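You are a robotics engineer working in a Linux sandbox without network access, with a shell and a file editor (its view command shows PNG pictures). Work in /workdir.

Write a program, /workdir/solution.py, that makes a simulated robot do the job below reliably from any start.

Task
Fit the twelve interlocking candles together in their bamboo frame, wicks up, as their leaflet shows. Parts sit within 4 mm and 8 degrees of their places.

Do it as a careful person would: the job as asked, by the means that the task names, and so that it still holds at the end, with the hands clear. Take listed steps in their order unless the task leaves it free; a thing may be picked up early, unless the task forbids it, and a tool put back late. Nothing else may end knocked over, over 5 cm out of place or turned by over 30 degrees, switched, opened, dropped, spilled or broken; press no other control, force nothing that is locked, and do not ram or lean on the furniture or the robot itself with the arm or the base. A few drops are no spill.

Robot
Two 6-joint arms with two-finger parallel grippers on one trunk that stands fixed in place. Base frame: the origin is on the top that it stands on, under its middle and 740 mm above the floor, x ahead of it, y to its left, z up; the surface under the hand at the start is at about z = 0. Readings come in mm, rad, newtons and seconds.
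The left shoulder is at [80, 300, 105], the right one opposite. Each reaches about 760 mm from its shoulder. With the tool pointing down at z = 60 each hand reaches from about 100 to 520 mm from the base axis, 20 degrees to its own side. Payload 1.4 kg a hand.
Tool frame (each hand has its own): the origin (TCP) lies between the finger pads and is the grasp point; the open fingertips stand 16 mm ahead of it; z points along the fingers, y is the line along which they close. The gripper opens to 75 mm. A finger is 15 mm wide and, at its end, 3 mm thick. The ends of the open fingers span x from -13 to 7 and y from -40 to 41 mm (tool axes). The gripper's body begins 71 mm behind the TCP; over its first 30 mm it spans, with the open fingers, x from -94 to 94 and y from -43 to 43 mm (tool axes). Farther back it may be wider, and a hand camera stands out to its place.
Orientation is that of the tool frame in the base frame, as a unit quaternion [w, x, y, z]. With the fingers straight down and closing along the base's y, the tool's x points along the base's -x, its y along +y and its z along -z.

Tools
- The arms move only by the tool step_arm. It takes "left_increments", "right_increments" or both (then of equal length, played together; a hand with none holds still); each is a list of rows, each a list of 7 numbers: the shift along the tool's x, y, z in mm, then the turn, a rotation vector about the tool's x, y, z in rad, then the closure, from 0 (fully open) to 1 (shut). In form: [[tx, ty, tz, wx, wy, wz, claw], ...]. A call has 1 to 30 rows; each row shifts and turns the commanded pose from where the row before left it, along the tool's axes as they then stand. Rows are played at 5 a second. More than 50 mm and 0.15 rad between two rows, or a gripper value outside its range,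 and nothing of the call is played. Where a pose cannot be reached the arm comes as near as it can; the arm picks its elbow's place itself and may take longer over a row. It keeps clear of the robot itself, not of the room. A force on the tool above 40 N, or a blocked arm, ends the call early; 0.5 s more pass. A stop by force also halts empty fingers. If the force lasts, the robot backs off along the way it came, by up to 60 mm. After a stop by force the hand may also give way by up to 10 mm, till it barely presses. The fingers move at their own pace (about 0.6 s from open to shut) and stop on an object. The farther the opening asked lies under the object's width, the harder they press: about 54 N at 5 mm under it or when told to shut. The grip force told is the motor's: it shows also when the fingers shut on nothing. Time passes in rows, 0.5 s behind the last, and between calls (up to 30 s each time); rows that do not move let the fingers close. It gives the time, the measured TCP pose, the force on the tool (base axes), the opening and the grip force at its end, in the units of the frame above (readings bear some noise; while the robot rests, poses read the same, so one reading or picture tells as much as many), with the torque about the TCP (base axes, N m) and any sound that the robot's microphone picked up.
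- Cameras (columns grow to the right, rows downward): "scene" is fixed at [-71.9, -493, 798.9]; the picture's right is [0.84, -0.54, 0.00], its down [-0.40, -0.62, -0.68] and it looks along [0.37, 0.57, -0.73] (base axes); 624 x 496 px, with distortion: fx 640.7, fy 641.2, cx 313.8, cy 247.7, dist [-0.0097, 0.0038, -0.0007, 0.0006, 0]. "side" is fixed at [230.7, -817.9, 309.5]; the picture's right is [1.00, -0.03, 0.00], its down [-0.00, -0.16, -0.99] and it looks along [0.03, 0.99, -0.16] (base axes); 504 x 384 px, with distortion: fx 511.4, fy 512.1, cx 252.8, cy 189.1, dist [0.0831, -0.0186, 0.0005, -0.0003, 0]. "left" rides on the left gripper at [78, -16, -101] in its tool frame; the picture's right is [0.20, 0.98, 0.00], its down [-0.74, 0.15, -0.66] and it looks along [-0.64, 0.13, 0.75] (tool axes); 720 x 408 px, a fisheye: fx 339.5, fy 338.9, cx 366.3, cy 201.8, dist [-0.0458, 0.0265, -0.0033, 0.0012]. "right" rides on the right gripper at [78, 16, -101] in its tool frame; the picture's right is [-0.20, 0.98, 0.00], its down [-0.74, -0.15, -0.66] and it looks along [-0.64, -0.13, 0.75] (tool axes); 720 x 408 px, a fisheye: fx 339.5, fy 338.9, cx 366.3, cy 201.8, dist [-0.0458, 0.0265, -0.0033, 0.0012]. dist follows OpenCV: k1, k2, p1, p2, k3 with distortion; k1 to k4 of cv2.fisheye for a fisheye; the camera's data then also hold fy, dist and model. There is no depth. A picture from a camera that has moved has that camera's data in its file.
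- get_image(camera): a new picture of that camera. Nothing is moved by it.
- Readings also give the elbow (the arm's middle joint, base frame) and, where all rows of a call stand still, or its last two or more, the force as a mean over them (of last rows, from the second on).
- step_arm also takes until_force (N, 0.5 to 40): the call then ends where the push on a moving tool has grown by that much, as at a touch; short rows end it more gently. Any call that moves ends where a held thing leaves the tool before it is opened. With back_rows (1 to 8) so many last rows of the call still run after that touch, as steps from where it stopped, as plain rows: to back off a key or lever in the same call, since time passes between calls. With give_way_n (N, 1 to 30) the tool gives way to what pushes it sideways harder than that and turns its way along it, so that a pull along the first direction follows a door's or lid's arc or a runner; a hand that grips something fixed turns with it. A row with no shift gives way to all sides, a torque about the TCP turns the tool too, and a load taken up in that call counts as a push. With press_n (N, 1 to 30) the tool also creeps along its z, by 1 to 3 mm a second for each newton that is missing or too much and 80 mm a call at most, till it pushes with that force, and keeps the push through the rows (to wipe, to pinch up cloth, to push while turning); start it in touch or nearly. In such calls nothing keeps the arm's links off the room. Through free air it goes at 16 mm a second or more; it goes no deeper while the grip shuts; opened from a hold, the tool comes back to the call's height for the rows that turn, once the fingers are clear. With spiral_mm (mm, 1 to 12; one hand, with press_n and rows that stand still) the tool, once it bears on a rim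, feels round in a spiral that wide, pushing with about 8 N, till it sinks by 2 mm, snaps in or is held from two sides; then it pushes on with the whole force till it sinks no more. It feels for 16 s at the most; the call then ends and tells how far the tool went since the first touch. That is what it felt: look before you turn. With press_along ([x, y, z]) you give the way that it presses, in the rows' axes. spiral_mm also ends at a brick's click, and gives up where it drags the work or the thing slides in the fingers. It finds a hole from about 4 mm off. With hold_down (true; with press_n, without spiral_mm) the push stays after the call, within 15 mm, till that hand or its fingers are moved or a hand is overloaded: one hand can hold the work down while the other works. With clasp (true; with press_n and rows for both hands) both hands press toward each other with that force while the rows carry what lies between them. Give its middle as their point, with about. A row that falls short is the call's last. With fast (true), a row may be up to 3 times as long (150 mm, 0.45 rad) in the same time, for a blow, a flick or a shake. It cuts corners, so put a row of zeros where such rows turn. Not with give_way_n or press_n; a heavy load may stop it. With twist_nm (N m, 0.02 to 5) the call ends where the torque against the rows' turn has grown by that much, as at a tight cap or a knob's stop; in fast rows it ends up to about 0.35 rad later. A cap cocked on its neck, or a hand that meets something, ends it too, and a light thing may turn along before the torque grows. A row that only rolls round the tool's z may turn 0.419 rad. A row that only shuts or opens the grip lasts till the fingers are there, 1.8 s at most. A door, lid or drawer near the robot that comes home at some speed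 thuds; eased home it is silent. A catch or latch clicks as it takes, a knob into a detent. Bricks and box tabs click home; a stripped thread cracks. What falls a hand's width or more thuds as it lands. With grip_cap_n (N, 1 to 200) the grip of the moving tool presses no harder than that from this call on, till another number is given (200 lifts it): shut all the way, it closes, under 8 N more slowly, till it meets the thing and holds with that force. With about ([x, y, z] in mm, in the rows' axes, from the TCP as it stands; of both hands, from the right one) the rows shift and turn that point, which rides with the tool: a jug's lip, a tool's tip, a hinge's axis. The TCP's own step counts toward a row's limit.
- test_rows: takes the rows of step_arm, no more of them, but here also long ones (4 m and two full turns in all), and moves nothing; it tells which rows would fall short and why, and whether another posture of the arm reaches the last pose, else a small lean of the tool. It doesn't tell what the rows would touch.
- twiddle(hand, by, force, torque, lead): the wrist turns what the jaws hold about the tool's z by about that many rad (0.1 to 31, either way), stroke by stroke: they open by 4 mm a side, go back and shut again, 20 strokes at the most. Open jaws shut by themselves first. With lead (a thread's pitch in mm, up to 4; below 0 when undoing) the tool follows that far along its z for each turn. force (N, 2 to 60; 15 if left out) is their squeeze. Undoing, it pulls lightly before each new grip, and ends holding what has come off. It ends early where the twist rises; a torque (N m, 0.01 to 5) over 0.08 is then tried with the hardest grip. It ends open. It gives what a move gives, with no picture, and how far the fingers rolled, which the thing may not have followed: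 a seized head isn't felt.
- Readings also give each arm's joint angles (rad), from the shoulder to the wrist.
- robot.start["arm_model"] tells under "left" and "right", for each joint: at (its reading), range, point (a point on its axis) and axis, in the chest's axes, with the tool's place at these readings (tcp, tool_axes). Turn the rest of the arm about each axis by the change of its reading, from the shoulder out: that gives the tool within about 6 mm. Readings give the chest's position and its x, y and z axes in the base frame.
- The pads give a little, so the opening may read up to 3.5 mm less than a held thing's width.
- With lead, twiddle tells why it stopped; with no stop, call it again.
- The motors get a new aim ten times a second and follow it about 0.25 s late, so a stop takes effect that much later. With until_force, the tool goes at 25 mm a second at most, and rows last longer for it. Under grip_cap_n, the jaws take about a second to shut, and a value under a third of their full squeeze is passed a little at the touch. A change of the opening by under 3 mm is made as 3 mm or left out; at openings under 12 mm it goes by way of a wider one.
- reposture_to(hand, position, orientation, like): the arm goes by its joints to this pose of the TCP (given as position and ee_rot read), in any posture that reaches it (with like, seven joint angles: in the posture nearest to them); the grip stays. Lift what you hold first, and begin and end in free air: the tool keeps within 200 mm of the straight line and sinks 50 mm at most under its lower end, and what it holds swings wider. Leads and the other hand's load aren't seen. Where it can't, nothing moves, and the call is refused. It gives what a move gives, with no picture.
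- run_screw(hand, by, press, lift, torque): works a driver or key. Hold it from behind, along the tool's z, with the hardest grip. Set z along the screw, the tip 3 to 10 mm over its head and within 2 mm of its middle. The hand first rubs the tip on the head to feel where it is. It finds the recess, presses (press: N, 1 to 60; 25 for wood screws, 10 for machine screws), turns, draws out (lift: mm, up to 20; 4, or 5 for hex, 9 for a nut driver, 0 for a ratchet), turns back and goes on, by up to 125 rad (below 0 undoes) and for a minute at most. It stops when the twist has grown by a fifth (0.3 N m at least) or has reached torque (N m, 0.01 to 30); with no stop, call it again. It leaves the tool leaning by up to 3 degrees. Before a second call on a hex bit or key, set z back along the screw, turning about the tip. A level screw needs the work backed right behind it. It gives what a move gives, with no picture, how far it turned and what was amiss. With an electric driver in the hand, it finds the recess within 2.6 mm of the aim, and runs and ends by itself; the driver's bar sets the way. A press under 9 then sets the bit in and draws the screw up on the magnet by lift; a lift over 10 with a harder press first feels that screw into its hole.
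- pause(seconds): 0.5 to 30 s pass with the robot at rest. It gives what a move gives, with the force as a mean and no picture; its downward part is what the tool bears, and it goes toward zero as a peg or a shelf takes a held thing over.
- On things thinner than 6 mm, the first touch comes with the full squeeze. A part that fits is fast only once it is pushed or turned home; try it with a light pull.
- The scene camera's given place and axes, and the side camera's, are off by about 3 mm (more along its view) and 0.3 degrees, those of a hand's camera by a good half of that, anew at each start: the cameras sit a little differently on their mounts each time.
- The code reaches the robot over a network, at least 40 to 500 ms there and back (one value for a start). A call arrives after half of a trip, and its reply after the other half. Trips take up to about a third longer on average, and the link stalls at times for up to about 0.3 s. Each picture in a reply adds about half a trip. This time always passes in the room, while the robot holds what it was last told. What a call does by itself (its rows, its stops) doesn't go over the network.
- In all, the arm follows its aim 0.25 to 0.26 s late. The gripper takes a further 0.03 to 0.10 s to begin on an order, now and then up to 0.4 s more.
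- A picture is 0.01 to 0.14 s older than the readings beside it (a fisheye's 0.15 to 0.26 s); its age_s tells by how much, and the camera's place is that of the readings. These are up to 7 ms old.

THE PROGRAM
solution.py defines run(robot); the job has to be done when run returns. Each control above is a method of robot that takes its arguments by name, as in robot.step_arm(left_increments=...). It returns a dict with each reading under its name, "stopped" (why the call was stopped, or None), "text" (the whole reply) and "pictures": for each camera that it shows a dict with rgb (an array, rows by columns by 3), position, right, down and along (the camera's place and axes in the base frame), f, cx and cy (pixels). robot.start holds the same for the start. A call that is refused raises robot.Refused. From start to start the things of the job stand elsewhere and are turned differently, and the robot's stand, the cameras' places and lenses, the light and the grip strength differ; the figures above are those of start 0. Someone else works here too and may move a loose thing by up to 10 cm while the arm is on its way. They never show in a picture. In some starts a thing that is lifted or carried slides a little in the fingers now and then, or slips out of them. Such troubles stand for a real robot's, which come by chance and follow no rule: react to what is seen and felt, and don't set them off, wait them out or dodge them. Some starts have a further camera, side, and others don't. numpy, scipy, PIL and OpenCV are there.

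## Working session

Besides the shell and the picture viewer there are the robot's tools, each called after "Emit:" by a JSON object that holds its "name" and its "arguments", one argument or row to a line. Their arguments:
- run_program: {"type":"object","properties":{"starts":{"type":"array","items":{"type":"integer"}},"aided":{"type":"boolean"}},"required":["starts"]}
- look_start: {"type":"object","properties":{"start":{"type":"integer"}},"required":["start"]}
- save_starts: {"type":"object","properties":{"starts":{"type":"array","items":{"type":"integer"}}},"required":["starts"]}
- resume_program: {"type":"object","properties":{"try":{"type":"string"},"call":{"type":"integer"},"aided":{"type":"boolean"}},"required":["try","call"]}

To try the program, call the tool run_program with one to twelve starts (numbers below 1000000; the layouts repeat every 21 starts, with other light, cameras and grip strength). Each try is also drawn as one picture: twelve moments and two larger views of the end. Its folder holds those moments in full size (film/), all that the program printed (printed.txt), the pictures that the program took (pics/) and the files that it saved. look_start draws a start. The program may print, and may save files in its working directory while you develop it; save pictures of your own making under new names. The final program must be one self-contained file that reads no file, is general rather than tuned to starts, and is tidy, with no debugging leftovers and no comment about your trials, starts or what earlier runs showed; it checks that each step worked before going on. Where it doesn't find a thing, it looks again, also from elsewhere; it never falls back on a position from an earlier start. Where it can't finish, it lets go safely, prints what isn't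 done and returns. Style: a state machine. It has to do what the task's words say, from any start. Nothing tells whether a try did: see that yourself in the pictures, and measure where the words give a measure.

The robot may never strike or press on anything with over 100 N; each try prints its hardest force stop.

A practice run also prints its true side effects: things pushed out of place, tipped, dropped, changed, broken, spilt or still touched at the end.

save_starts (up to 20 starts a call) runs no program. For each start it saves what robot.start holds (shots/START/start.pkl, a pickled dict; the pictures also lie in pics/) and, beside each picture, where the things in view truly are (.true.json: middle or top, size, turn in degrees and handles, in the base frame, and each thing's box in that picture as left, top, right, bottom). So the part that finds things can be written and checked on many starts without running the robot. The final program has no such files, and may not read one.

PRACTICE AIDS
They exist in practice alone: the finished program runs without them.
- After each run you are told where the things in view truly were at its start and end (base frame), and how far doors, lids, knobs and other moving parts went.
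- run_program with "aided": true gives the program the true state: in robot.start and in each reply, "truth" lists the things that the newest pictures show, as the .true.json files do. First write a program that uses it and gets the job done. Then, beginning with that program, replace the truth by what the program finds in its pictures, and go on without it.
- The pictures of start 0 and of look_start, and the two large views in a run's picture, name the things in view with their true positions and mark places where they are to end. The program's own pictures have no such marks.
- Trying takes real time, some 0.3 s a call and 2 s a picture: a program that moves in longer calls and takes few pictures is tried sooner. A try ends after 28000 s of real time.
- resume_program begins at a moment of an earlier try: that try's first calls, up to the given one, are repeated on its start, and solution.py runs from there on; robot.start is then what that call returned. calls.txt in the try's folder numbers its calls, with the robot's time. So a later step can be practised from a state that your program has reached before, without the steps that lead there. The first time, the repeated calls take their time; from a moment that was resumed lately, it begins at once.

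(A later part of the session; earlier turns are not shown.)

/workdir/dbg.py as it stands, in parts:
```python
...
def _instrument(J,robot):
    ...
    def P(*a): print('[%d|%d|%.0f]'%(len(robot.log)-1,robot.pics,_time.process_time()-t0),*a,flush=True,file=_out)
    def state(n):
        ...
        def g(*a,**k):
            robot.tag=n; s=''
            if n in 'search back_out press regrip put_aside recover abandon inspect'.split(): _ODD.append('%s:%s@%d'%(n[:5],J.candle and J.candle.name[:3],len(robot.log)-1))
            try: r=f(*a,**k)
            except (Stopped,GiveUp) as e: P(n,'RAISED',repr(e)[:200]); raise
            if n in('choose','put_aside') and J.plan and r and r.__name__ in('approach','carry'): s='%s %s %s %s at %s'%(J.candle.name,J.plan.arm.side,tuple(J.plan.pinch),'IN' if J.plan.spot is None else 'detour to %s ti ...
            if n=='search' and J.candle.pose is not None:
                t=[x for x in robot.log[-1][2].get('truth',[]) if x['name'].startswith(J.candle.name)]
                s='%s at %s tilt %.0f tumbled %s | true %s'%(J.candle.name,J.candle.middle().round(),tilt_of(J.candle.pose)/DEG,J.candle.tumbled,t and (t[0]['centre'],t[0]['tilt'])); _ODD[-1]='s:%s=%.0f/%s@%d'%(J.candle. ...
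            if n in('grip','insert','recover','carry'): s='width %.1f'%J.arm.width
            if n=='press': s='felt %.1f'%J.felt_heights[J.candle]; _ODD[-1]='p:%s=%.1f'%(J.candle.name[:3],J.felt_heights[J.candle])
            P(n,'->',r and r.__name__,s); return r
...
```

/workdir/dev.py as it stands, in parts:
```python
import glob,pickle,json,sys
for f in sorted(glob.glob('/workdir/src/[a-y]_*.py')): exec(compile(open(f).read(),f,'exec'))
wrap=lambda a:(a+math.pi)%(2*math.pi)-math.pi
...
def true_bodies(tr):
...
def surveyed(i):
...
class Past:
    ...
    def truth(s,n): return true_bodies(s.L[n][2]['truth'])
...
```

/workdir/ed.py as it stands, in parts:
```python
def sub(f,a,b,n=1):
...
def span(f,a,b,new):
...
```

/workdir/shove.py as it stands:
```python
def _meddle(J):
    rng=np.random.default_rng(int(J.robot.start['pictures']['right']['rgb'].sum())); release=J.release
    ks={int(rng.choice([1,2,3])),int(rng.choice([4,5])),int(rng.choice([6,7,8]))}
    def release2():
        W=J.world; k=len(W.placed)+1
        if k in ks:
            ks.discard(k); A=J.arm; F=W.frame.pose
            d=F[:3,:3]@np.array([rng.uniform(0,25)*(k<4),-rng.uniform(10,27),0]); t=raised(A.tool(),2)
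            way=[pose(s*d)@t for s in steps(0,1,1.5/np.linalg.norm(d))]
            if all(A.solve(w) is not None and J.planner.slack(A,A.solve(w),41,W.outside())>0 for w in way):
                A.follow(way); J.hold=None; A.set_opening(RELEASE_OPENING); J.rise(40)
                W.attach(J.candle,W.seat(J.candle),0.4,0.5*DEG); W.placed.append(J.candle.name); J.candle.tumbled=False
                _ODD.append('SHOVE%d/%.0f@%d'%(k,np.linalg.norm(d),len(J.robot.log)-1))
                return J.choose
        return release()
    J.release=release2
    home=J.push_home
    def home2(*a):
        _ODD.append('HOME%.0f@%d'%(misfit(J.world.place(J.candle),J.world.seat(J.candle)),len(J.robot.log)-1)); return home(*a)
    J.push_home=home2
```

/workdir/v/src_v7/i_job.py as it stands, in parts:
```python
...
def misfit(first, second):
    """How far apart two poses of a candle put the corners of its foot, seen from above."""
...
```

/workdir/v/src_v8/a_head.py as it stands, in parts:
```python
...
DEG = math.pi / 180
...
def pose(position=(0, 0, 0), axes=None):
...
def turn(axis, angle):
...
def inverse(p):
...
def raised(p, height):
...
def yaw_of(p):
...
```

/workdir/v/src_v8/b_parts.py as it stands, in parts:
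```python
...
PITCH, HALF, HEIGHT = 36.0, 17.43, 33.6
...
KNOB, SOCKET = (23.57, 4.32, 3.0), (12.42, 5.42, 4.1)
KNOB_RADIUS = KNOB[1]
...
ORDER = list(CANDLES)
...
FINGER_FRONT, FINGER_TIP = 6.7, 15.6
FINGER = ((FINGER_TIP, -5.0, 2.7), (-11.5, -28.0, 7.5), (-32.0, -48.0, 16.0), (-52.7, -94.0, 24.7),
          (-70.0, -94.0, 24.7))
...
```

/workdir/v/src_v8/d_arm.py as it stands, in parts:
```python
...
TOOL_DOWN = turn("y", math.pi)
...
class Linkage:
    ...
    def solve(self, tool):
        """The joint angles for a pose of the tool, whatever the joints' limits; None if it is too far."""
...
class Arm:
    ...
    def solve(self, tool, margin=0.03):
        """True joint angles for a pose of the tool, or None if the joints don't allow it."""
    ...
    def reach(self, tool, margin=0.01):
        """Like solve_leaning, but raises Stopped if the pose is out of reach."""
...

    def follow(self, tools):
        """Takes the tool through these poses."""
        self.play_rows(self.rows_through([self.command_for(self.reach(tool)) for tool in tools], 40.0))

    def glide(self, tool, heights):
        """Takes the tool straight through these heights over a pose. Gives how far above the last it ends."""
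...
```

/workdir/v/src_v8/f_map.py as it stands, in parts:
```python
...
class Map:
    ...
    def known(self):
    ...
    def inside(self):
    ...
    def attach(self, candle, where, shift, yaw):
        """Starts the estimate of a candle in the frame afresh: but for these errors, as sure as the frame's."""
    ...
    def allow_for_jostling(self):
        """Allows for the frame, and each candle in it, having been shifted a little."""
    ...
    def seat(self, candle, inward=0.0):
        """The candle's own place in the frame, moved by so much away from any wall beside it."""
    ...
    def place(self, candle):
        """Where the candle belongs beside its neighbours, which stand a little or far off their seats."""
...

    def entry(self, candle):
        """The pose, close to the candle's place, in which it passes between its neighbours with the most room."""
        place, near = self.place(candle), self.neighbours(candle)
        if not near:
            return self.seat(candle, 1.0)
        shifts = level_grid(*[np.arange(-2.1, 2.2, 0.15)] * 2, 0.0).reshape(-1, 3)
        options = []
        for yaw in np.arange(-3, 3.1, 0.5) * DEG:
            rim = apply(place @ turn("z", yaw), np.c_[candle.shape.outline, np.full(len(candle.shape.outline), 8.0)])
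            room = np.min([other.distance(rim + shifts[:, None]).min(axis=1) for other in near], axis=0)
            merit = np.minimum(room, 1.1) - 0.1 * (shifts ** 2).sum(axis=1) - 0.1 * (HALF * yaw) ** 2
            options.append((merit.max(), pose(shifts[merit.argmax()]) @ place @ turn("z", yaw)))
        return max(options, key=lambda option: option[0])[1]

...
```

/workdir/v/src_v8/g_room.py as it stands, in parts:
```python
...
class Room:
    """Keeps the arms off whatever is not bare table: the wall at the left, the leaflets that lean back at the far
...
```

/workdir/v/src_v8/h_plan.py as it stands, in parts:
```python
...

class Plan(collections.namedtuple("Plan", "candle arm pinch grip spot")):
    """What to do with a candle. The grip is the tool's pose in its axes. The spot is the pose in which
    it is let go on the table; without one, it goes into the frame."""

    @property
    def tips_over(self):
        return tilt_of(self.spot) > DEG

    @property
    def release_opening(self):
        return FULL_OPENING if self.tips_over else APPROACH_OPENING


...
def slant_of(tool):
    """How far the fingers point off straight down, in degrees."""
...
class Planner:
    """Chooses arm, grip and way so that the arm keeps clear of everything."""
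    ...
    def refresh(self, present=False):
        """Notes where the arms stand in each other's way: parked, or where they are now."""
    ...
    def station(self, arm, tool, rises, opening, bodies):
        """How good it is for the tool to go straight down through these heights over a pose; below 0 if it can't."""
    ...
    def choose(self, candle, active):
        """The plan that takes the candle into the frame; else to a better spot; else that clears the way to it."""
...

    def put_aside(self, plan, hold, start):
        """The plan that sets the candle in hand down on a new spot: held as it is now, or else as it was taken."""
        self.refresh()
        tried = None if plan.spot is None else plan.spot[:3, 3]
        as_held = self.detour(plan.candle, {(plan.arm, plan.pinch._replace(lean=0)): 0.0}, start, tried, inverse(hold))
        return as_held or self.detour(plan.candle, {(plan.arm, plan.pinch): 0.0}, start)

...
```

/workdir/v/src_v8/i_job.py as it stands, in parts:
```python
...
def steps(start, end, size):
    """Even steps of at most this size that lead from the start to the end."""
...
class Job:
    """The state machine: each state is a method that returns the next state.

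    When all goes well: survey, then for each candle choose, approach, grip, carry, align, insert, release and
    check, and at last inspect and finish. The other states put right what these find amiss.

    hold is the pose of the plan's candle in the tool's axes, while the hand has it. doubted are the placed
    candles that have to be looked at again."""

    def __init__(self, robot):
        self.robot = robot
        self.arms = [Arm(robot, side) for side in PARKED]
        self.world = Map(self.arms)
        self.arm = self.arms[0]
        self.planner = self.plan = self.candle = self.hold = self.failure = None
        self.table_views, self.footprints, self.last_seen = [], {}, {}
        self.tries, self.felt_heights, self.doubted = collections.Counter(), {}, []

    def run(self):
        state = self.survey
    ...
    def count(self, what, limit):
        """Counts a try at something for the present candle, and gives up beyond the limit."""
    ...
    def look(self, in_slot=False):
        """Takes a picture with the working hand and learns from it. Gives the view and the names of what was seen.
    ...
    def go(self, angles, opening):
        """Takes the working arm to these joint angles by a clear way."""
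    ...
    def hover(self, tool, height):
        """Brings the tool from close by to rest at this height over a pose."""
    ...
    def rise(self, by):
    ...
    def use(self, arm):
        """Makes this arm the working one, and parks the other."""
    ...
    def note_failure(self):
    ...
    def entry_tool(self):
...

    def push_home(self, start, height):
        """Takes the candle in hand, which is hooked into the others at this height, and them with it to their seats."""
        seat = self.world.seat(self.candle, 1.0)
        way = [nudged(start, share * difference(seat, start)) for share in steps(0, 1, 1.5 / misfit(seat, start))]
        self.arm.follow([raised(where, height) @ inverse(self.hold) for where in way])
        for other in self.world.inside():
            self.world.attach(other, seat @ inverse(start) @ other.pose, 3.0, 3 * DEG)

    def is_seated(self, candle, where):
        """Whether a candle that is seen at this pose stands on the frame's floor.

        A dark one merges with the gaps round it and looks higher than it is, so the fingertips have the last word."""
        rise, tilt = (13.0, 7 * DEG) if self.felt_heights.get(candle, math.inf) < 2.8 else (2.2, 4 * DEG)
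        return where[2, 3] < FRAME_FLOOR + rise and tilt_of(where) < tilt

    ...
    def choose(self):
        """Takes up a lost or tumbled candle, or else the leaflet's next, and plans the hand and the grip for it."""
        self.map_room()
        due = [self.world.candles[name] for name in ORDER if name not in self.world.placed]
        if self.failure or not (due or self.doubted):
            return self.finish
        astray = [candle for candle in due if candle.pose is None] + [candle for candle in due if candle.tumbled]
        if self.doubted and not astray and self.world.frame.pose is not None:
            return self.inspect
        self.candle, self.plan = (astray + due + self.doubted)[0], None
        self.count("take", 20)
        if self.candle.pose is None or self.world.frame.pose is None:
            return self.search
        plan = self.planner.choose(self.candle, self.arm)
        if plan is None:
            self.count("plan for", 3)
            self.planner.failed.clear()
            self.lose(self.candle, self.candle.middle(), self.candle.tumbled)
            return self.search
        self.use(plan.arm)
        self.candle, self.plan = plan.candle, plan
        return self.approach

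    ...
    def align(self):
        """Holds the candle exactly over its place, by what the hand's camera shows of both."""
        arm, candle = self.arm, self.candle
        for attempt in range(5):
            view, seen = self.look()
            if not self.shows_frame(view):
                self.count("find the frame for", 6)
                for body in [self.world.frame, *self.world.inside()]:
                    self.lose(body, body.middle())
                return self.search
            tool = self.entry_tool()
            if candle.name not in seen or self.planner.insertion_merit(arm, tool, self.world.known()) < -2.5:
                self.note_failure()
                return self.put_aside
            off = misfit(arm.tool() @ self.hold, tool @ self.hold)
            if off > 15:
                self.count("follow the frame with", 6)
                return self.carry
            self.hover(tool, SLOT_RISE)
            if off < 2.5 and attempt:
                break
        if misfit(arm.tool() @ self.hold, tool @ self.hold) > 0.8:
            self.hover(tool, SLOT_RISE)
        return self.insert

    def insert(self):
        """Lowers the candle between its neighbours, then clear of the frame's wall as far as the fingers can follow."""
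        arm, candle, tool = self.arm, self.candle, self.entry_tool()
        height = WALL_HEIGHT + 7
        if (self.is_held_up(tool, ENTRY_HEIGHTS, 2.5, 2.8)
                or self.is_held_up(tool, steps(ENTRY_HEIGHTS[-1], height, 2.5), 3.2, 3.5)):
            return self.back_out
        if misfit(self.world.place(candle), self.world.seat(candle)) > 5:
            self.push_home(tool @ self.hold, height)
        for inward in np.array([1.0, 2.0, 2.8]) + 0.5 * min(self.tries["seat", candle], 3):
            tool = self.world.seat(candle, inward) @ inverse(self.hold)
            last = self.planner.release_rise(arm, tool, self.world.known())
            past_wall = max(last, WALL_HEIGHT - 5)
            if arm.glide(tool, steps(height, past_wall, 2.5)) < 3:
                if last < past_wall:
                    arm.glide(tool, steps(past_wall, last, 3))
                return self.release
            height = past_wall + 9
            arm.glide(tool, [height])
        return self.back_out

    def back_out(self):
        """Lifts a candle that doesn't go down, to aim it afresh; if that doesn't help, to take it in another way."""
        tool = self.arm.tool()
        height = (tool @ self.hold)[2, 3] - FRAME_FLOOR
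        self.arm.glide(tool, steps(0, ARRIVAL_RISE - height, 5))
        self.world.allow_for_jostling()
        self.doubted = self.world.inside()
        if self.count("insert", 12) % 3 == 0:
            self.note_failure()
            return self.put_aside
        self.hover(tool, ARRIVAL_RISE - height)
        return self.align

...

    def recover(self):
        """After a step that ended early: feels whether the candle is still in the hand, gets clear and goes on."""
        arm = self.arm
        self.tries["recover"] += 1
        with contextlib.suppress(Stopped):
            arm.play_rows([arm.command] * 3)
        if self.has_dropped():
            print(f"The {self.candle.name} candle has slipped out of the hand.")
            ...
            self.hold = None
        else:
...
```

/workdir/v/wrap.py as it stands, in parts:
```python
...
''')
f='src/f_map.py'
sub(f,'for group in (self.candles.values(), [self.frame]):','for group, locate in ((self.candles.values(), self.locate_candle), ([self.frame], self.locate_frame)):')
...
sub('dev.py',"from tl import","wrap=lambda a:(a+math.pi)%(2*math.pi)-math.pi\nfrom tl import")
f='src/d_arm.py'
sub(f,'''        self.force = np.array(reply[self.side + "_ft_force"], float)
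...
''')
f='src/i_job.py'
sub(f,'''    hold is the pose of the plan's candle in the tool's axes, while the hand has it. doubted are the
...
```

```bash
cd /workdir; export OMP_NUM_THREADS=1 OPENBLAS_NUM_THREADS=1; cat > /tmp/e.py <<'E'
import sys; sys.path.insert(0,'/workdir')
from ed import *
sub('src/f_map.py','''    def entry(self, candle):''','''    def is_askew(self, candle):
        return misfit(self.place(candle), self.seat(candle)) > 5

    def free_sides(self):
        """The sides by which the candles in the frame can be pushed toward the first one's corner."""
        indices = [ORDER.index(name) for name in self.placed]
        return [(self.candles[ORDER[index]], side) for index in indices for side, step, end in ((0, 1, 3), (3, 4, 8))
                if index < end and index + step not in indices]

    def bulge(self, candle, side):
        """How far a side of a placed candle stands out over its seat, and a pose under it whose x points outward."""
        kind, offset = candle.shape.sides[side]
        turned = turn("z", side * math.pi / 2)
        outermost = turned @ pose((KNOB[0] + KNOB_RADIUS if kind > 0 else HALF, offset, 0))
        home = self.seat(candle) @ outermost
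        out, along, _ = (inverse(home) @ candle.pose @ outermost)[:3, 3]
        return out, home @ pose((out, along, 0))

    def entry(self, candle):''')
sub('src/h_plan.py','''

class Plan(''','''
# Ways to hold the shut fingers before a candle's side, to push it low down with the back of a fingertip.
PUSH_GAP, PUSH_STEP, PUSH_RISE = 5.0, 8.0, 34.0
STANCES = [pose((PUSH_GAP + FINGER[0][2], 0, 18)) @ turn("y", tilt * DEG) @ turn("z", spin * DEG)
           @ turn("y", lean * DEG) @ TOOL_DOWN @ pose((-1, 0, -FINGER_TIP))
           for tilt, spin, lean in itertools.product((12, 20), (90, -90), (0, 12, -12))]


class Plan(''')
sub('src/h_plan.py','''    def put_aside(self, plan, hold, start):''','''    def push(self, sides, active):
        """The candle, side, arm and stance for a push on that one of these sides that stands out most; or None."""
        self.refresh()
        options = []
        for (candle, side), arm, stance in itertools.product(sides, self.world.arms, STANCES):
            out, before = self.world.bulge(candle, side)
            merit = self.station(arm, before @ stance, (0, PUSH_RISE), 0.0, self.world.known())
            if merit >= 0 and arm.solve(before @ pose((-PUSH_GAP - PUSH_STEP, 0, 0)) @ stance) is not None:
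                merit += 2 * out + 8 * (arm is active) - 0.1 * slant_of(before @ stance)
                options.append((merit, (candle, side, arm, stance)))
        return max(options, key=lambda option: option[0], default=(0.0, None))[1]

    def put_aside(self, plan, hold, start):''')
span('src/i_job.py','    def push_home(self','    def is_seated(','''    def push(self, candle, side, arm, stance):
        """Pushes a side of a placed candle a step toward its seat. Tells whether no further step is due."""
        self.use(arm)
        self.go(arm.reach(raised(self.world.bulge(candle, side)[1] @ stance, PUSH_RISE)), 0.0)
        if candle.name not in self.look()[1]:
            return True
        out, before = self.world.bulge(candle, side)
        step, tool = np.clip(out + 3, 0, PUSH_STEP), before @ stance
        self.hover(tool, PUSH_RISE)
        if arm.glide(tool, steps(PUSH_RISE, 0, 5)) < 4:
            depths = [*steps(0, PUSH_GAP + step, 1.5), PUSH_GAP + step, step]
            arm.follow([before @ pose((-depth, 0, 0)) @ stance for depth in depths])
            for other in self.world.inside():
                self.world.attach(other, pose(-0.5 * step * before[:3, 0]) @ other.pose, 3.0, 3 * DEG)
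            self.world.allow_for_jostling()
        self.rise(PUSH_RISE)
        self.hover(tool, PUSH_RISE)
        self.look()
        return step < PUSH_STEP

''')
sub('src/i_job.py','''        if misfit(self.world.place(candle), self.world.seat(candle)) > 5:
            self.push_home(tool @ self.hold, height)
''','')
sub('src/i_job.py','''            tool = self.entry_tool()
            if candle.name not in seen or''','''            if self.world.is_askew(candle):
                self.is_cramped = True
                return self.put_aside
            tool = self.entry_tool()
            if candle.name not in seen or''')
sub('src/i_job.py','''        if self.count("insert", 12) % 3 == 0:
            self.note_failure()
''','''        if self.count("insert", 12) % 3 == 0:
            self.note_failure()
            self.is_cramped = True
''')
sub('src/i_job.py','''        plan = self.planner.choose(self.candle, self.arm)
        if plan is None:''','''        if self.is_cramped and not astray:
            return self.square_up
        plan = self.planner.choose(self.candle, self.arm)
        if plan is None:''')
sub('src/i_job.py','''collections.Counter(), {}, []
''','''collections.Counter(), {}, []
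        self.is_cramped = False
''')
sub('src/i_job.py','''    candles that have to be looked at again."""''','''    candles that have to be looked at again, and is_cramped tells that they are in the way of the next one."""''')
sub('src/i_job.py','''    def recover(self):''','''    def square_up(self):
        """Pushes the candles in the frame back against its walls, a little at a time."""
        self.is_cramped, self.doubted, sides = False, self.world.inside(), self.world.free_sides()
        for _ in range(5 * len(sides)):
            push = self.planner.push(sides, self.arm)
            if push is None:
                break
            if self.push(*push):
                sides.remove(push[:2])
        return self.choose

    def recover(self):''')
sub('src/d_arm.py','''    def follow(self, tools):''','''    def follow(self, tools):''')
E
python3 /tmp/e.py
python3 - <<'E'
import sys; sys.path.insert(0,'/workdir')
from ed import *
span('shove.py','    home=J.push_home','    J.push_home=home2','''    push=J.push
    def push2(c,side,A,st):
        a=J.world.bulge(c,side)[0]; n=len(J.robot.log)-1; r=push(c,side,A,st)
        print('PUSH',n,c.name,side,A.side,'%.1f -> %.1f'%(a,J.world.bulge(c,side)[0]),r,file=_out,flush=True); return r
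''')
sub('shove.py','J.push_home=home2','J.push=push2')
sub('dbg.py',"'search back_out press","'square_up search back_out press")
E
cat > t60.py <<'E'
from dev import *
for i in range(21):
    M,V=surveyed(i); R=Room(V,M.known(),M.arms); B=true_bodies(truth(i)); P=Planner(M,R)
    if abs(wrap(yaw_of(M.frame.pose)-yaw_of(B['frame'].pose)))>1.5: M.frame.pose=M.frame.pose@turn('z',np.pi)
    out=[]
    for k,n in enumerate(ORDER[:9]):
        M.candles[n].pose=M.seat(M.candles[n]); M.placed.append(n)
        out.append(''.join((p[2].side[0] if p else '-') for p in [P.push([s],M.arms[0]) for s in M.free_sides()]))
    print(i,round(yaw_of(M.frame.pose)/DEG),' '.join(out),flush=True)
E
python3 t60.py
```

```text
0 93 ll lll llll llll lllr llrl -rll rlll -ll
1 -37 ll lll ll-l llll llll llll llll llll lll
2 -93 ll lll llll llll llll llll llll llll lll
3 -180 ll lll llll llll llll llll llll llll lll
4 -96 ll lll llll llll llll llll llll llll lll
5 -97 ll lll llll llll llll llll llll llll lll
6 -80 ll lll llrl llll llll llll llll llll lll
7 174 ll lll llll llll llll llll rlll llll -ll
8 -80 ll lrl llrl llll llll llll llll llll lll
9 -80 ll lll llll llll llll llll llll llll lll
10 -88 ll lll llll llll llll llll llll llll lll
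11 -86 ll lll llll llll llll llll llll llll lll
12 -90 ll lll llll llll llll llll llll llll lll
13 -92 ll lll llll llll llll llll llll llll lll
14 -26 -l l-l ll-l llll llll llll rlll llll lll
15 172 ll lll llll llll llll llll -lll llll -ll
16 -179 ll lll llll llll llll llll llll llll -ll
17 -90 ll lll llll llll llll llll llll llll lll
18 -174 ll lll llll llll llll llll llll llll -ll
19 -96 ll lll llll llll llll llll llll llll lll
20 67 l- -l- --l- ---- ---- ---- ---- ---- ---
```

```bash
cd /workdir; export OMP_NUM_THREADS=1 OPENBLAS_NUM_THREADS=1; sed -i 's/itertools.product((12, 20), (90, -90), (0, 12, -12))/itertools.product((12, 20), (90, -90), (0, 12, -12, 24, -24))/' src/h_plan.py; python3 t60.py | grep -e '-[lr -]' -e '[lr]-'; sed -i 's/(90, -90), (0, 12, -12, 24/(90, -90, 65, -65, 115, -115), (0, 12, -12, 24/' src/h_plan.py; echo; python3 t60.py | grep -e '-[lr -]' -e '[lr]-'
```

```text
0 93 ll lll llll llll llll llll -lll llll -ll
7 174 ll lll llll llll llll llll rlll llll -ll
15 172 ll lll llll llll llll llll -lll llll -ll
16 -179 ll lll llll llll llll llll llll llll -ll
18 -174 ll lll llll llll llll llll llll llll -ll
20 67 ll llr lrlr lrr- rr-r r-rr -rr- rr-- ---

15 172 ll lll llll llll llll llll llll llll -ll
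20 67 ll llr lrll lrll rllr llrl lrrl rr-- ---
```

```bash
cd /workdir; sed -i 's/(90, -90, 65, -65, 115, -115), (0, 12/(90, -90), (0, 12/' src/h_plan.py; grep -n -A3 '^STANCES' src/h_plan.py; cat shove.py dbg.py > shovedbg.py; ./mk.sh shovedbg.py
```

```text
30:STANCES = [pose((PUSH_GAP + FINGER[0][2], 0, 18)) @ turn("y", tilt * DEG) @ turn("z", spin * DEG)
31-           @ turn("y", lean * DEG) @ TOOL_DOWN @ pose((-1, 0, -FINGER_TIP))
32-           for tilt, spin, lean in itertools.product((12, 20), (90, -90), (0, 12, -12, 24, -24))]
33-
```

Emit:
{"name": "run_program", "arguments": {
  "starts": [61,62,63,64,65],
  "aided": true
}}

```text
start 61: the program ran to its end; ended at 1128 s after 525 calls; force stops 0; side effects: none; picture: runs/026_start61/film.png
truly, at the start (base frame, mm): bamboo candle frame middle [303.0, 100.0, 13.0], turned -96.0 degrees; yellow interlocking candle middle [154.0, 135.0, 17.0], turned -93.0 degrees; white interlocking candle middle [253.0, -95.0, 17.0], turned -5.0 degrees; grey interlocking candle middle [233.0, 327.0, 17.0], turned -84.0 degrees; purple interlocking candle middle [170.0, 10.0, 17.0], turned -141.0 degrees; teal interlocking candle middle [111.0, -97.0, 17.0], turned -101.0 degrees; pink interlocking candle middle [443.0, 69.0, 17.0], turned 124.0 degrees; green interlocking candle middle [61.0, 127.0, 17.0], turned -106.0 degrees; orange interlocking candle middle [471.0, -14.0, 17.0], turned -168.0 degrees; blue interlocking candle middle [91.0, 29.0, 17.0], turned -53.0 degrees; brown interlocking candle middle [380.0, -54.0, 17.0], turned -43.0 degrees; red interlocking candle middle [373.0, 268.0, 17.0], turned -75.0 degrees; black interlocking candle middle [226.0, 261.0, 17.0],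 turned 8.0 degrees; corner post middle [390.0, -290.0, 55.0], turned -90.0 degrees; corner post middle [440.0, -290.0, 55.0], turned -90.0 degrees; corner post middle [390.0, -240.0, 55.0], turned -90.0 degrees
truly, at the end (base frame, mm): bamboo candle frame middle [303.0, 100.0, 13.0], turned -96.0 degrees; yellow interlocking candle middle [339.0, 146.0, 31.0], turned -95.0 degrees; white interlocking candle middle [341.0, 110.0, 31.0], turned -95.0 degrees; grey interlocking candle middle [333.0, 80.0, 31.0], turned -95.0 degrees; purple interlocking candle middle [330.0, 49.0, 31.0], turned -96.0 degrees; teal interlocking candle middle [309.0, 154.0, 31.0], turned -95.0 degrees; pink interlocking candle middle [307.0, 123.0, 31.0], turned -95.0 degrees; green interlocking candle middle [298.0, 83.0, 31.0], turned -95.0 degrees; orange interlocking candle middle [299.0, 47.0, 31.0], turned -96.0 degrees; blue interlocking candle middle [278.0, 151.0, 31.0], turned -95.0 degrees; brown interlocking candle middle [270.0, 121.0, 31.0], turned -95.0 degrees; red interlocking candle middle [267.0, 86.0, 31.0], turned -97.0 degrees; black interlocking candle middle [268.0, 50.0, 31.0], turned -97.0 degrees; smooth mould wall middle [226.0, -265.0, 48.0], turned -90.0 degrees; smooth mould wall middle [264.0, -265.0, 48.0], turned -90.0 degrees; fluted mould wall middle [302.0, -265.0, 48.0], turned -90.0 degrees
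All twelve candles stand in the frame.
real 1614 placed 12 | SHOVE1/19@42 searc:whi@50 put_a:whi@54 squar:whi@60 inspe:whi@101 p:gre=-0.4 SHOVE5/22@186 s:pin=0/0@192 put_a:pin@202 squar:pin@208 inspe:pin@256 SHOVE6/20@278 put_a:gre@286 squar:gre@292 inspe:gre@357 p:gre=-0.1 back_:bro@437 inspe:bro@450 s:bla=0/0@478 p:bla=0.4 inspe:bla@504 p:bro=-0.3 inspe:bro@520

start 62: the program ran to its end; ended at 1540 s after 764 calls; force stops 0; side effects: none; picture: runs/026_start62/film.png
truly, at the start (base frame, mm): bamboo candle frame middle [395.0, 76.0, 13.0], turned 66.0 degrees; yellow interlocking candle middle [330.0, 349.0, 17.0], turned -87.0 degrees; white interlocking candle middle [196.0, -99.0, 17.0], turned -73.0 degrees; grey interlocking candle middle [228.0, 207.0, 17.0], turned -170.0 degrees; purple interlocking candle middle [448.0, -138.0, 17.0], turned 12.0 degrees; teal interlocking candle middle [221.0, -168.0, 17.0], turned 64.0 degrees; pink interlocking candle middle [126.0, 171.0, 17.0], turned -173.0 degrees; green interlocking candle middle [209.0, 120.0, 17.0], turned 142.0 degrees; orange interlocking candle middle [379.0, 280.0, 17.0], turned 72.0 degrees; blue interlocking candle middle [187.0, 33.0, 17.0], turned 115.0 degrees; brown interlocking candle middle [25.0, -111.0, 17.0], turned -156.0 degrees; red interlocking candle middle [175.0, 352.0, 17.0], turned 44.0 degrees; black interlocking candle middle [235.0, 277.0, 17.0], turned -111.0 degrees; corner post middle [390.0, -290.0, 55.0], turned -90.0 degrees; corner post middle [440.0, -290.0, 55.0], turned -90.0 degrees; corner post middle [390.0, -240.0, 55.0], turned -90.0 degrees
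truly, at the end (base frame, mm): bamboo candle frame middle [393.0, 75.0, 13.0], turned 67.0 degrees; yellow interlocking candle middle [346.0, 42.0, 31.0], turned 64.0 degrees; white interlocking candle middle [357.0, 77.0, 31.0], turned 64.0 degrees; grey interlocking candle middle [374.0, 103.0, 31.0], turned 64.0 degrees; purple interlocking candle middle [387.0, 130.0, 31.0], turned 64.0 degrees; teal interlocking candle middle [371.0, 25.0, 31.0], turned 64.0 degrees; pink interlocking candle middle [384.0, 53.0, 31.0], turned 63.0 degrees; green interlocking candle middle [408.0, 86.0, 31.0], turned 63.0 degrees; orange interlocking candle middle [419.0, 120.0, 31.0], turned 64.0 degrees; blue interlocking candle middle [187.0, 33.0, 17.0], turned 115.0 degrees; brown interlocking candle middle [25.0, -111.0, 17.0], turned -156.0 degrees; red interlocking candle middle [175.0, 352.0, 17.0], turned 44.0 degrees; black interlocking candle middle [235.0, 277.0, 17.0], turned -111.0 degrees; smooth mould wall middle [226.0, -265.0, 48.0], turned -90.0 degrees; smooth mould wall middle [264.0, -265.0, 48.0], turned -90.0 degrees; fluted mould wall middle [302.0, -265.0, 48.0], turned -90.0 degrees
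A step ended early: TypeError("unsupported operand type(s) for -: 'NoneType' and 'float'")
A step ended early: TypeError("unsupported operand type(s) for +: 'NoneType' and 'float'")
A step ended early: TypeError("unsupported operand type(s) for +: 'NoneType' and 'float'")
A step ended early: TypeError("unsupported operand type(s) for +: 'NoneType' and 'float'")
A step ended early: TypeError("unsupported operand type(s) for +: 'NoneType' and 'float'")
A step ended early: Stopped('right hand out of reach, approached as far as the arm can')
A step ended early: Stopped('right hand out of reach, approached as far as the arm can')
A step ended early: Stopped('right hand out of reach, approached as far as the arm can')
Not done (too many tries to put aside the orange candle). Not in the frame: orange, blue, brown, red, black.
real 2286 placed 7 | s:whi=0/0@53 put_a:gre@83 squar:gre@89 inspe:gre@113 SHOVE3/32@137 back_:pur@150 back_:pur@158 back_:pur@165 put_a:pur@166 inspe:pur@172 squar:pur@174 inspe:pur@237 put_a:pur@249 squar:pur@255 inspe:pur@290 SHOVE5/20@332 put_a:pin@343 squar:pin@349 recov:pin@381 recov:pin@382 recov:pin@383 recov:pin@384 recov:pin@385 inspe:pin@387 recov:pin@397 SHOVE7/23@436 put_a:ora@444 squar:ora@450 inspe:ora@491 put_a:ora@502 squar:ora@508 inspe:ora@525 put_a:ora@536 squar:ora@542 inspe:ora@559 put_a:ora@570 squar:ora@576 inspe:ora@593 recov:ora@596 put_a:ora@606 squar:ora@612 inspe:ora@629 put_a:ora@646 squar:ora@652 inspe:ora@669 put_a:ora@682 squar:ora@688 inspe:ora@705 put_a:ora@716 squar:ora@722 ins

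start 63: the program ran to its end; ended at 1277 s after 547 calls; force stops 0; side effects: none; picture: runs/026_start63/film.png
truly, at the start (base frame, mm): bamboo candle frame middle [321.0, -19.0, 13.0], turned 92.0 degrees; yellow interlocking candle middle [455.0, 35.0, 17.0], turned 72.0 degrees; white interlocking candle middle [400.0, -164.0, 17.0], turned -145.0 degrees; grey interlocking candle middle [235.0, 124.0, 17.0], turned 155.0 degrees; purple interlocking candle middle [120.0, -115.0, 17.0], turned -160.0 degrees; teal interlocking candle middle [190.0, -85.0, 17.0], turned -178.0 degrees; pink interlocking candle middle [342.0, 191.0, 17.0], turned 176.0 degrees; green interlocking candle middle [452.0, 352.0, 17.0], turned -173.0 degrees; orange interlocking candle middle [486.0, -48.0, 17.0], turned 144.0 degrees; blue interlocking candle middle [183.0, 22.0, 17.0], turned 71.0 degrees; brown interlocking candle middle [485.0, 204.0, 17.0], turned -13.0 degrees; red interlocking candle middle [200.0, 231.0, 17.0], turned -45.0 degrees; black interlocking candle middle [230.0, 348.0, 17.0], turned 120.0 degrees; corner post middle [390.0, -290.0, 55.0], turned -90.0 degrees; corner post middle [440.0, -290.0, 55.0], turned -90.0 degrees; corner post middle [390.0, -240.0, 55.0], turned -90.0 degrees
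truly, at the end (base frame, mm): bamboo candle frame middle [321.0, -19.0, 13.0], turned 92.0 degrees; yellow interlocking candle middle [292.0, -70.0, 31.0], turned 92.0 degrees; white interlocking candle middle [286.0, -34.0, 31.0], turned 92.0 degrees; grey interlocking candle middle [290.0, -4.0, 31.0], turned 93.0 degrees; purple interlocking candle middle [288.0, 28.0, 31.0], turned 92.0 degrees; teal interlocking candle middle [323.0, -73.0, 31.0], turned 93.0 degrees; pink interlocking candle middle [322.0, -43.0, 31.0], turned 93.0 degrees; green interlocking candle middle [325.0, -2.0, 31.0], turned 93.0 degrees; orange interlocking candle middle [318.0, 34.0, 31.0], turned 92.0 degrees; blue interlocking candle middle [354.0, -67.0, 31.0], turned 92.0 degrees; brown interlocking candle middle [358.0, -37.0, 31.0], turned 92.0 degrees; red interlocking candle middle [356.0, -2.0, 31.0], turned 93.0 degrees; black interlocking candle middle [349.0, 34.0, 31.0], turned 92.0 degrees; smooth mould wall middle [226.0, -265.0, 48.0], turned -90.0 degrees; smooth mould wall middle [264.0, -265.0, 48.0], turned -90.0 degrees; fluted mould wall middle [302.0, -265.0, 48.0], turned -90.0 degrees
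All twelve candles stand in the frame.
real 1811 placed 12 | s:whi=0/0@51 SHOVE3/30@89 put_a:pur@98 s:pur=0/0@108 squar:pur@108 inspe:pur@196 SHOVE4/13@220 put_a:tea@229 squar:tea@235 inspe:tea@283 SHOVE7/23@346 put_a:ora@354 squar:ora@360 inspe:ora@432 p:bla=0.3 inspe:bla@542

start 64: the program ran to its end; ended at 1213 s after 561 calls; force stops 0; side effects: none; picture: runs/026_start64/film.png
truly, at the start (base frame, mm): bamboo candle frame middle [378.0, 168.0, 13.0], turned -37.0 degrees; yellow interlocking candle middle [178.0, 349.0, 17.0], turned -130.0 degrees; white interlocking candle middle [437.0, -34.0, 17.0], turned 9.0 degrees; grey interlocking candle middle [495.0, 408.0, 17.0], turned 89.0 degrees; purple interlocking candle middle [146.0, 147.0, 17.0], turned 120.0 degrees; teal interlocking candle middle [259.0, 15.0, 17.0], turned -106.0 degrees; pink interlocking candle middle [416.0, 377.0, 17.0], turned -14.0 degrees; green interlocking candle middle [283.0, 337.0, 17.0], turned -41.0 degrees; orange interlocking candle middle [231.0, 237.0, 17.0], turned -8.0 degrees; blue interlocking candle middle [10.0, 92.0, 17.0], turned -177.0 degrees; brown interlocking candle middle [326.0, -10.0, 17.0], turned -99.0 degrees; red interlocking candle middle [174.0, 248.0, 17.0], turned -98.0 degrees; black interlocking candle middle [351.0, 425.0, 17.0], turned 1.0 degrees; wick pin middle [415.0, -242.0, 64.0], turned 90.0 degrees; corner post middle [390.0, -190.0, 55.0], turned -90.0 degrees; corner post middle [440.0, -190.0, 55.0], turned -90.0 degrees
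truly, at the end (base frame, mm): bamboo candle frame middle [378.0, 168.0, 13.0], turned -37.0 degrees; yellow interlocking candle middle [357.0, 222.0, 31.0], turned -37.0 degrees; white interlocking candle middle [389.0, 204.0, 31.0], turned -38.0 degrees; grey interlocking candle middle [409.0, 181.0, 31.0], turned -38.0 degrees; purple interlocking candle middle [434.0, 163.0, 31.0], turned -37.0 degrees; teal interlocking candle middle [335.0, 201.0, 31.0], turned -36.0 degrees; pink interlocking candle middle [359.0, 183.0, 31.0], turned -36.0 degrees; green interlocking candle middle [388.0, 153.0, 31.0], turned -38.0 degrees; orange interlocking candle middle [420.0, 136.0, 31.0], turned -37.0 degrees; blue interlocking candle middle [320.0, 172.0, 31.0], turned -36.0 degrees; brown interlocking candle middle [341.0, 150.0, 31.0], turned -37.0 degrees; red interlocking candle middle [369.0, 128.0, 31.0], turned -37.0 degrees; black interlocking candle middle [402.0, 111.0, 31.0], turned -37.0 degrees; smooth mould wall middle [226.0, -165.0, 48.0], turned -90.0 degrees; smooth mould wall middle [264.0, -165.0, 48.0], turned -90.0 degrees; fluted mould wall middle [302.0, -165.0, 48.0], turned -90.0 degrees
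All twelve candles stand in the frame.
real 1664 placed 12 | SHOVE1/26@43 searc:whi@53 put_a:whi@57 squar:whi@63 inspe:whi@119 SHOVE4/20@180 put_a:tea@190 squar:tea@196 inspe:tea@232 put_a:tea@245 squar:tea@251 inspe:tea@309 SHOVE7/11@367 searc:ora@375 put_a:ora@379 squar:ora@385 inspe:ora@433 p:bro=0.3 inspe:bla@553

start 65: the program ran to its end; ended at 1083 s after 525 calls; force stops 0; side effects: none; picture: runs/026_start65/film.png
truly, at the start (base frame, mm): bamboo candle frame middle [331.0, 105.0, 13.0], turned -92.0 degrees; yellow interlocking candle middle [148.0, 39.0, 17.0], turned -40.0 degrees; white interlocking candle middle [482.0, -111.0, 17.0], turned -46.0 degrees; grey interlocking candle middle [433.0, 341.0, 17.0], turned 63.0 degrees; purple interlocking candle middle [268.0, -24.0, 17.0], turned -169.0 degrees; teal interlocking candle middle [389.0, -77.0, 17.0], turned 154.0 degrees; pink interlocking candle middle [129.0, 140.0, 17.0], turned -79.0 degrees; green interlocking candle middle [449.0, 87.0, 17.0], turned -109.0 degrees; orange interlocking candle middle [563.0, -184.0, 17.0], turned 46.0 degrees; blue interlocking candle middle [144.0, -147.0, 17.0], turned -170.0 degrees; brown interlocking candle middle [380.0, -144.0, 17.0], turned 168.0 degrees; red interlocking candle middle [422.0, 242.0, 17.0], turned 26.0 degrees; black interlocking candle middle [240.0, 287.0, 17.0], turned 173.0 degrees; corner post middle [390.0, -290.0, 55.0], turned -90.0 degrees; corner post middle [440.0, -290.0, 55.0], turned -90.0 degrees; corner post middle [390.0, -240.0, 55.0], turned -90.0 degrees
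truly, at the end (base frame, mm): bamboo candle frame middle [331.0, 105.0, 13.0], turned -92.0 degrees; yellow interlocking candle middle [364.0, 151.0, 31.0], turned -92.0 degrees; white interlocking candle middle [367.0, 115.0, 31.0], turned -94.0 degrees; grey interlocking candle middle [360.0, 85.0, 31.0], turned -94.0 degrees; purple interlocking candle middle [358.0, 55.0, 31.0], turned -93.0 degrees; teal interlocking candle middle [334.0, 158.0, 31.0], turned -93.0 degrees; pink interlocking candle middle [333.0, 127.0, 31.0], turned -95.0 degrees; green interlocking candle middle [324.0, 87.0, 31.0], turned -94.0 degrees; orange interlocking candle middle [328.0, 51.0, 31.0], turned -93.0 degrees; blue interlocking candle middle [302.0, 155.0, 31.0], turned -92.0 degrees; brown interlocking candle middle [295.0, 125.0, 31.0], turned -92.0 degrees; red interlocking candle middle [294.0, 88.0, 31.0], turned -93.0 degrees; black interlocking candle middle [298.0, 52.0, 31.0], turned -93.0 degrees; smooth mould wall middle [226.0, -265.0, 48.0], turned -90.0 degrees; smooth mould wall middle [264.0, -265.0, 48.0], turned -90.0 degrees; fluted mould wall middle [302.0, -265.0, 48.0], turned -90.0 degrees
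All twelve candles stand in the frame.
real 1579 placed 12 | SHOVE1/20@42 put_a:whi@51 squar:whi@57 inspe:whi@97 p:gre=2.1 put_a:pur@156 squar:pur@162 inspe:pur@202 SHOVE4/23@222 searc:tea@230 put_a:tea@234 squar:tea@240 inspe:tea@304 SHOVE8/18@395 regri:blu@418 back_:blu@421 inspe:blu@435 p:bla=1.3 inspe:bla@504 p:gre=0.7 inspe:gre@520
```

```bash
cd /workdir; grep -v -e glide -e settle runs/026_start62/trace.txt | sed -n 14,50p | cut -c1-220; echo ...; grep -n -B8 -A3 'recover' runs/026_start62/trace.txt | sed -n 1,40p | cut -c1-200; grep PUSH runs/026_start62/trace.txt | tr '\n' ';' | sed 's/PUSH //g'
```

```text
[46|15|39]    judge yellow [-0.14 -0.59  0.95] tilt 1.2 yaw -0.8
[46|15|39] check -> choose 
[46|15|39] choose -> approach white left (2, 24, 0, 50.0, 0) IN at [204. -94.]
[49|16|41]    look pur tea fra shift [-3.9 -0.1 -1.1] 
[49|16|41] approach -> choose 
[49|16|41] choose -> search 
[51|17|42]    look yel pur tea bro fra shift [ 1.  -0.1  0.4] 
[53|18|47]    look gre tea pin gre blu bla shift [ 1.1 -0.6 -0.9] 
[53|18|51] search -> choose white at [ 157. -145.   17.] tilt 0 tumbled False | true ([147.0, -149.0, 17.0], 0)
[54|18|51] choose -> approach white right (3, -16, 0, 50.0, 0) IN at [ 157. -145.]
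[56|19|52]    look whi tea gre blu fra shift [ 0.6  0.9 -1.5] 
[57|19|52] approach -> grip 
[60|19|52] grip -> carry width 34.3
[62|19|52] carry -> align width 34.3
[63|20|53]    look whi yel tea gre ora blu bro fra shift [-1.9 -1.2 -0.3] hold change [ 0.48 -0.09 -0.92] [0.05 0.71 0.18] off [-1.77  1.08 55.61] [ 1.22 -1.84  0.78] entry [ 0.32 -0.29 -1.  ]
[65|21|54]    look whi yel gre ora blu bro fra shift [0.5 0.  0.1] hold change [ 0.06  0.04 -0.09] [-0.02  0.03 -0.03] off [ 0.94 -0.37 39.16] [-0.03  0.19 -0.87] entry [ 0.22 -0.12  0.  ]
[67|21|54] align -> insert 
[70|21|54] insert -> release width 34.3
[73|21|54] release -> check 
[74|22|54]    look yel gre ora bro fra shift [ 0.   0.2 -0.2] 
[74|22|54]    judge white [ 1.72 -1.29  1.7 ] tilt 0.2 yaw -4.9
[74|22|54] check -> choose 
[75|22|54] choose -> approach grey left (0, 0, 0, 50.0, 0) IN at [238. 202.]
[77|23|55]    look yel whi gre gre ora red bla fra shift [-0.3  0.3  0.5] 
[78|23|55] approach -> grip 
[81|23|55] grip -> carry width 34.3
[82|23|55] carry -> align width 34.3
[83|24|56]    look gre yel pur pin gre blu fra shift [-1.5 -1.4 -1.6] hold change [-0.37 -0.08 -0.25] [ 0.36  0.2  -0.03] off [-2.59 -2.95 54.2 ] [-0.02  0.88  0.02] entry [ 4.3  -0.17 -5.01]
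[83|24|56] align -> put_aside 
[83|24|56] put_aside -> carry grey left (0, 0, 0, 50.0, 0) detour to [290. 160.] tilt 0 at None
[84|24|56] carry -> set_down width 34.3
[85|25|57]    look gre yel whi pur pin gre blu bla fra shift [0.2 0.1 1.1] hold change [-0.14  0.09  0.02] [-0.02 -0.24  0.02]
[89|25|57] set_down -> choose 
[89|25|57] choose -> square_up 
[91|26|58]    look yel whi pur ora fra shift [ 1.5  0.7 -1.6] 
[97|27|59]    look yel whi pur ora fra shift [-0.   0.5 -0.9] 
PUSH 89 white 0 left 1.6 -> -0.2 True
...
429-[374|93|144]    look yel whi gre pur gre ora red bla fra shift [-0.6 -0.5  0.7] 
430-PUSH 366 white 3 right 2.5 -> 0.2 True
431-[375|93|144]      settle 5 [ 0.2  -0.81  3.17]
432-[376|94|144]    look whi gre pur ora red bla fra shift [0.1 0.3 0.1] 
433-[377|94|144]      settle 1 [-0.6   0.06 -2.94]
434-[378|94|144]      glide to 0.0 [-2.03 -1.12 -3.87] F [-2.2 -1.3  0. ]
435-[380|94|144]      glide to 34.0 [-1.07 -0.74 -1.34] F [ 1.6  1.6 -0.6]
436-[387|94|144]      glide to 10.1 [-0.4  -0.07 -2.77] F [ 1.3  0.2 -0.6]
437:[387|94|144] recover -> choose width 0.0
438-[387|94|144] choose -> inspect 
439-[388|94|144]      settle 6 [-1.08 -1.55 -2.34]
440-[389|95|145]    look gre bla fra shift [-2.2 -2.8 -9.6] 
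--
442-[391|96|147]    look yel whi gre pur pin blu bla fra shift [ 2.5  4.5 11. ] 
443-[393|96|147]      settle 9 [-1.12 -0.79  0.92]
444-[394|97|148]    look yel whi gre pur tea pin blu fra shift [ 1.4 -0.4  0.8] 
445-[395|97|148]      settle 8 [0.08 0.89 1.57]
446-[396|98|149]    look yel whi gre pur tea gre ora blu fra shift [-1.8  0.5 -0.8] 
447-[396|98|149] inspect -> choose 
448-[397|98|149] choose RAISED Stopped('right hand out of reach, approached as far as the arm can')
449-[399|98|149]      glide to 0.0 [-2.13  0.91 -3.12] F [0.8 0.8 0.2]
450:[399|98|149] recover -> choose width 49.9
451-[399|98|149] choose -> approach pink left (2, 0, 0, 50.0, 0) IN at [330. -61.]
452-[400|98|149]      settle 13 [0.28 0.31 3.4 ]
453-[401|99|150]    look tea pin gre blu bla fra shift [ 1.7  0.7 -1.6] 
--
692-PUSH 585 teal 3 right -0.9 -> -0.7 True
693-[593|142|189] square_up -> choose 
694-[593|142|189] choose -> inspect 
695-[594|142|189]      settle 6 [ 0.17 -0.55  0.39]
696-[595|143|190]    look yel whi gre pur tea pin gre ora red bla fra shift [0.  0.3 0.3] 
697-[595|143|190] inspect -> choose 
698-[596|143|190] choose RAISED Stopped('right hand out of reach, approached as far as the arm can')
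699-[598|143|190]      glide to 0.0 [ 0.07  1.22 -3.84] F [0.6 1.2 1.8]
700:[598|143|190] recover -> choose width 49.9
701-[598|143|190] choose -> approach orange left (2, 0, 0, 50.0, 0) IN at [450. 218.]
702-[599|143|190]      settle 10 [ 0.58 -2.36  0.67]
703-[600|144|191]    look pur gre ora fra shift [ 0.1 -0.3 -0.7] 
--
877-[739|177|217]    look yel whi gre pur tea pin gre ora bla fra shift [0.2 0.3 0.1] 
89 white 0 left 1.6 -> -0.2 True;97 yellow 3 left 0.1 -> -0.7 True;105 white 3 left -0.8 -> -0.8 True;174 white 3 right 20.9 -> 14.9 False;182 white 3 right 14.9 -> 8.8 False;190 grey 0 left 14.1 -> 7.4 False;199 grey 0 left 7.4 -> -0.2 False;207 white 3 right 10.6 -> 3.3 False;216 white 3 right 3.3 -> 1.1 True;224 grey 3 right 7.8 -> 7.8 True;226 yellow 3 right -0.4 -> -0.4 True;228 grey 0 left 2.2 -> -0.6 True;255 grey 0 left -0.3 -> -0.5 True;263 yellow 3 left -0.6 -> -0.7 True;271 grey 3 right 6.4 -> 3.3 False;280 grey 3 right 3.3 -> 0.7 True;288 white 3 right 0.0 -> 0.0 True;349 white 3 right 10.8 -> 7.6 False;358 white 3 right 7.6 -> 2.5 False;366 white 3 right 2.5 -> 0.2 True;450 pink 3 right 14.7 -> 10.9 False;459 pink 3 right 10.9 -> 6.8 False;467 pink 3 right 6.8 -> 4.8 False;475 pink 3 right 4.8 -> 3.2 True;483 teal 3 right 3.1 -> 0.9 True;508 pink 3 right 3.0 -> 2.1 True;517 teal 3 right 0.9 -> -0.2 True;542 pink 3 right 2.0 -> 1.6 True;551 teal 3 right -0.5 -> -0.7 True;576 pink 3 right 1.5 -> 0.7 True;585 teal 3 right -0.9 -> -0.7 True;612 pink 3 right 0.7 -> 0.7 True;621 teal 3 right -0.8 -> -1.0 True;652 pink 3 right 0.9 -> 0.7 True;661 teal 3 right -0.9 -> -0.8 True;688 pink 3 right 0.8 -> 0.8 True;697 teal 3 right -0.9 -> -1.0 True;722 pink 3 right 0.8 -> 0.8 True;731 teal 3 right -0.9 -> -1.0 True;
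```

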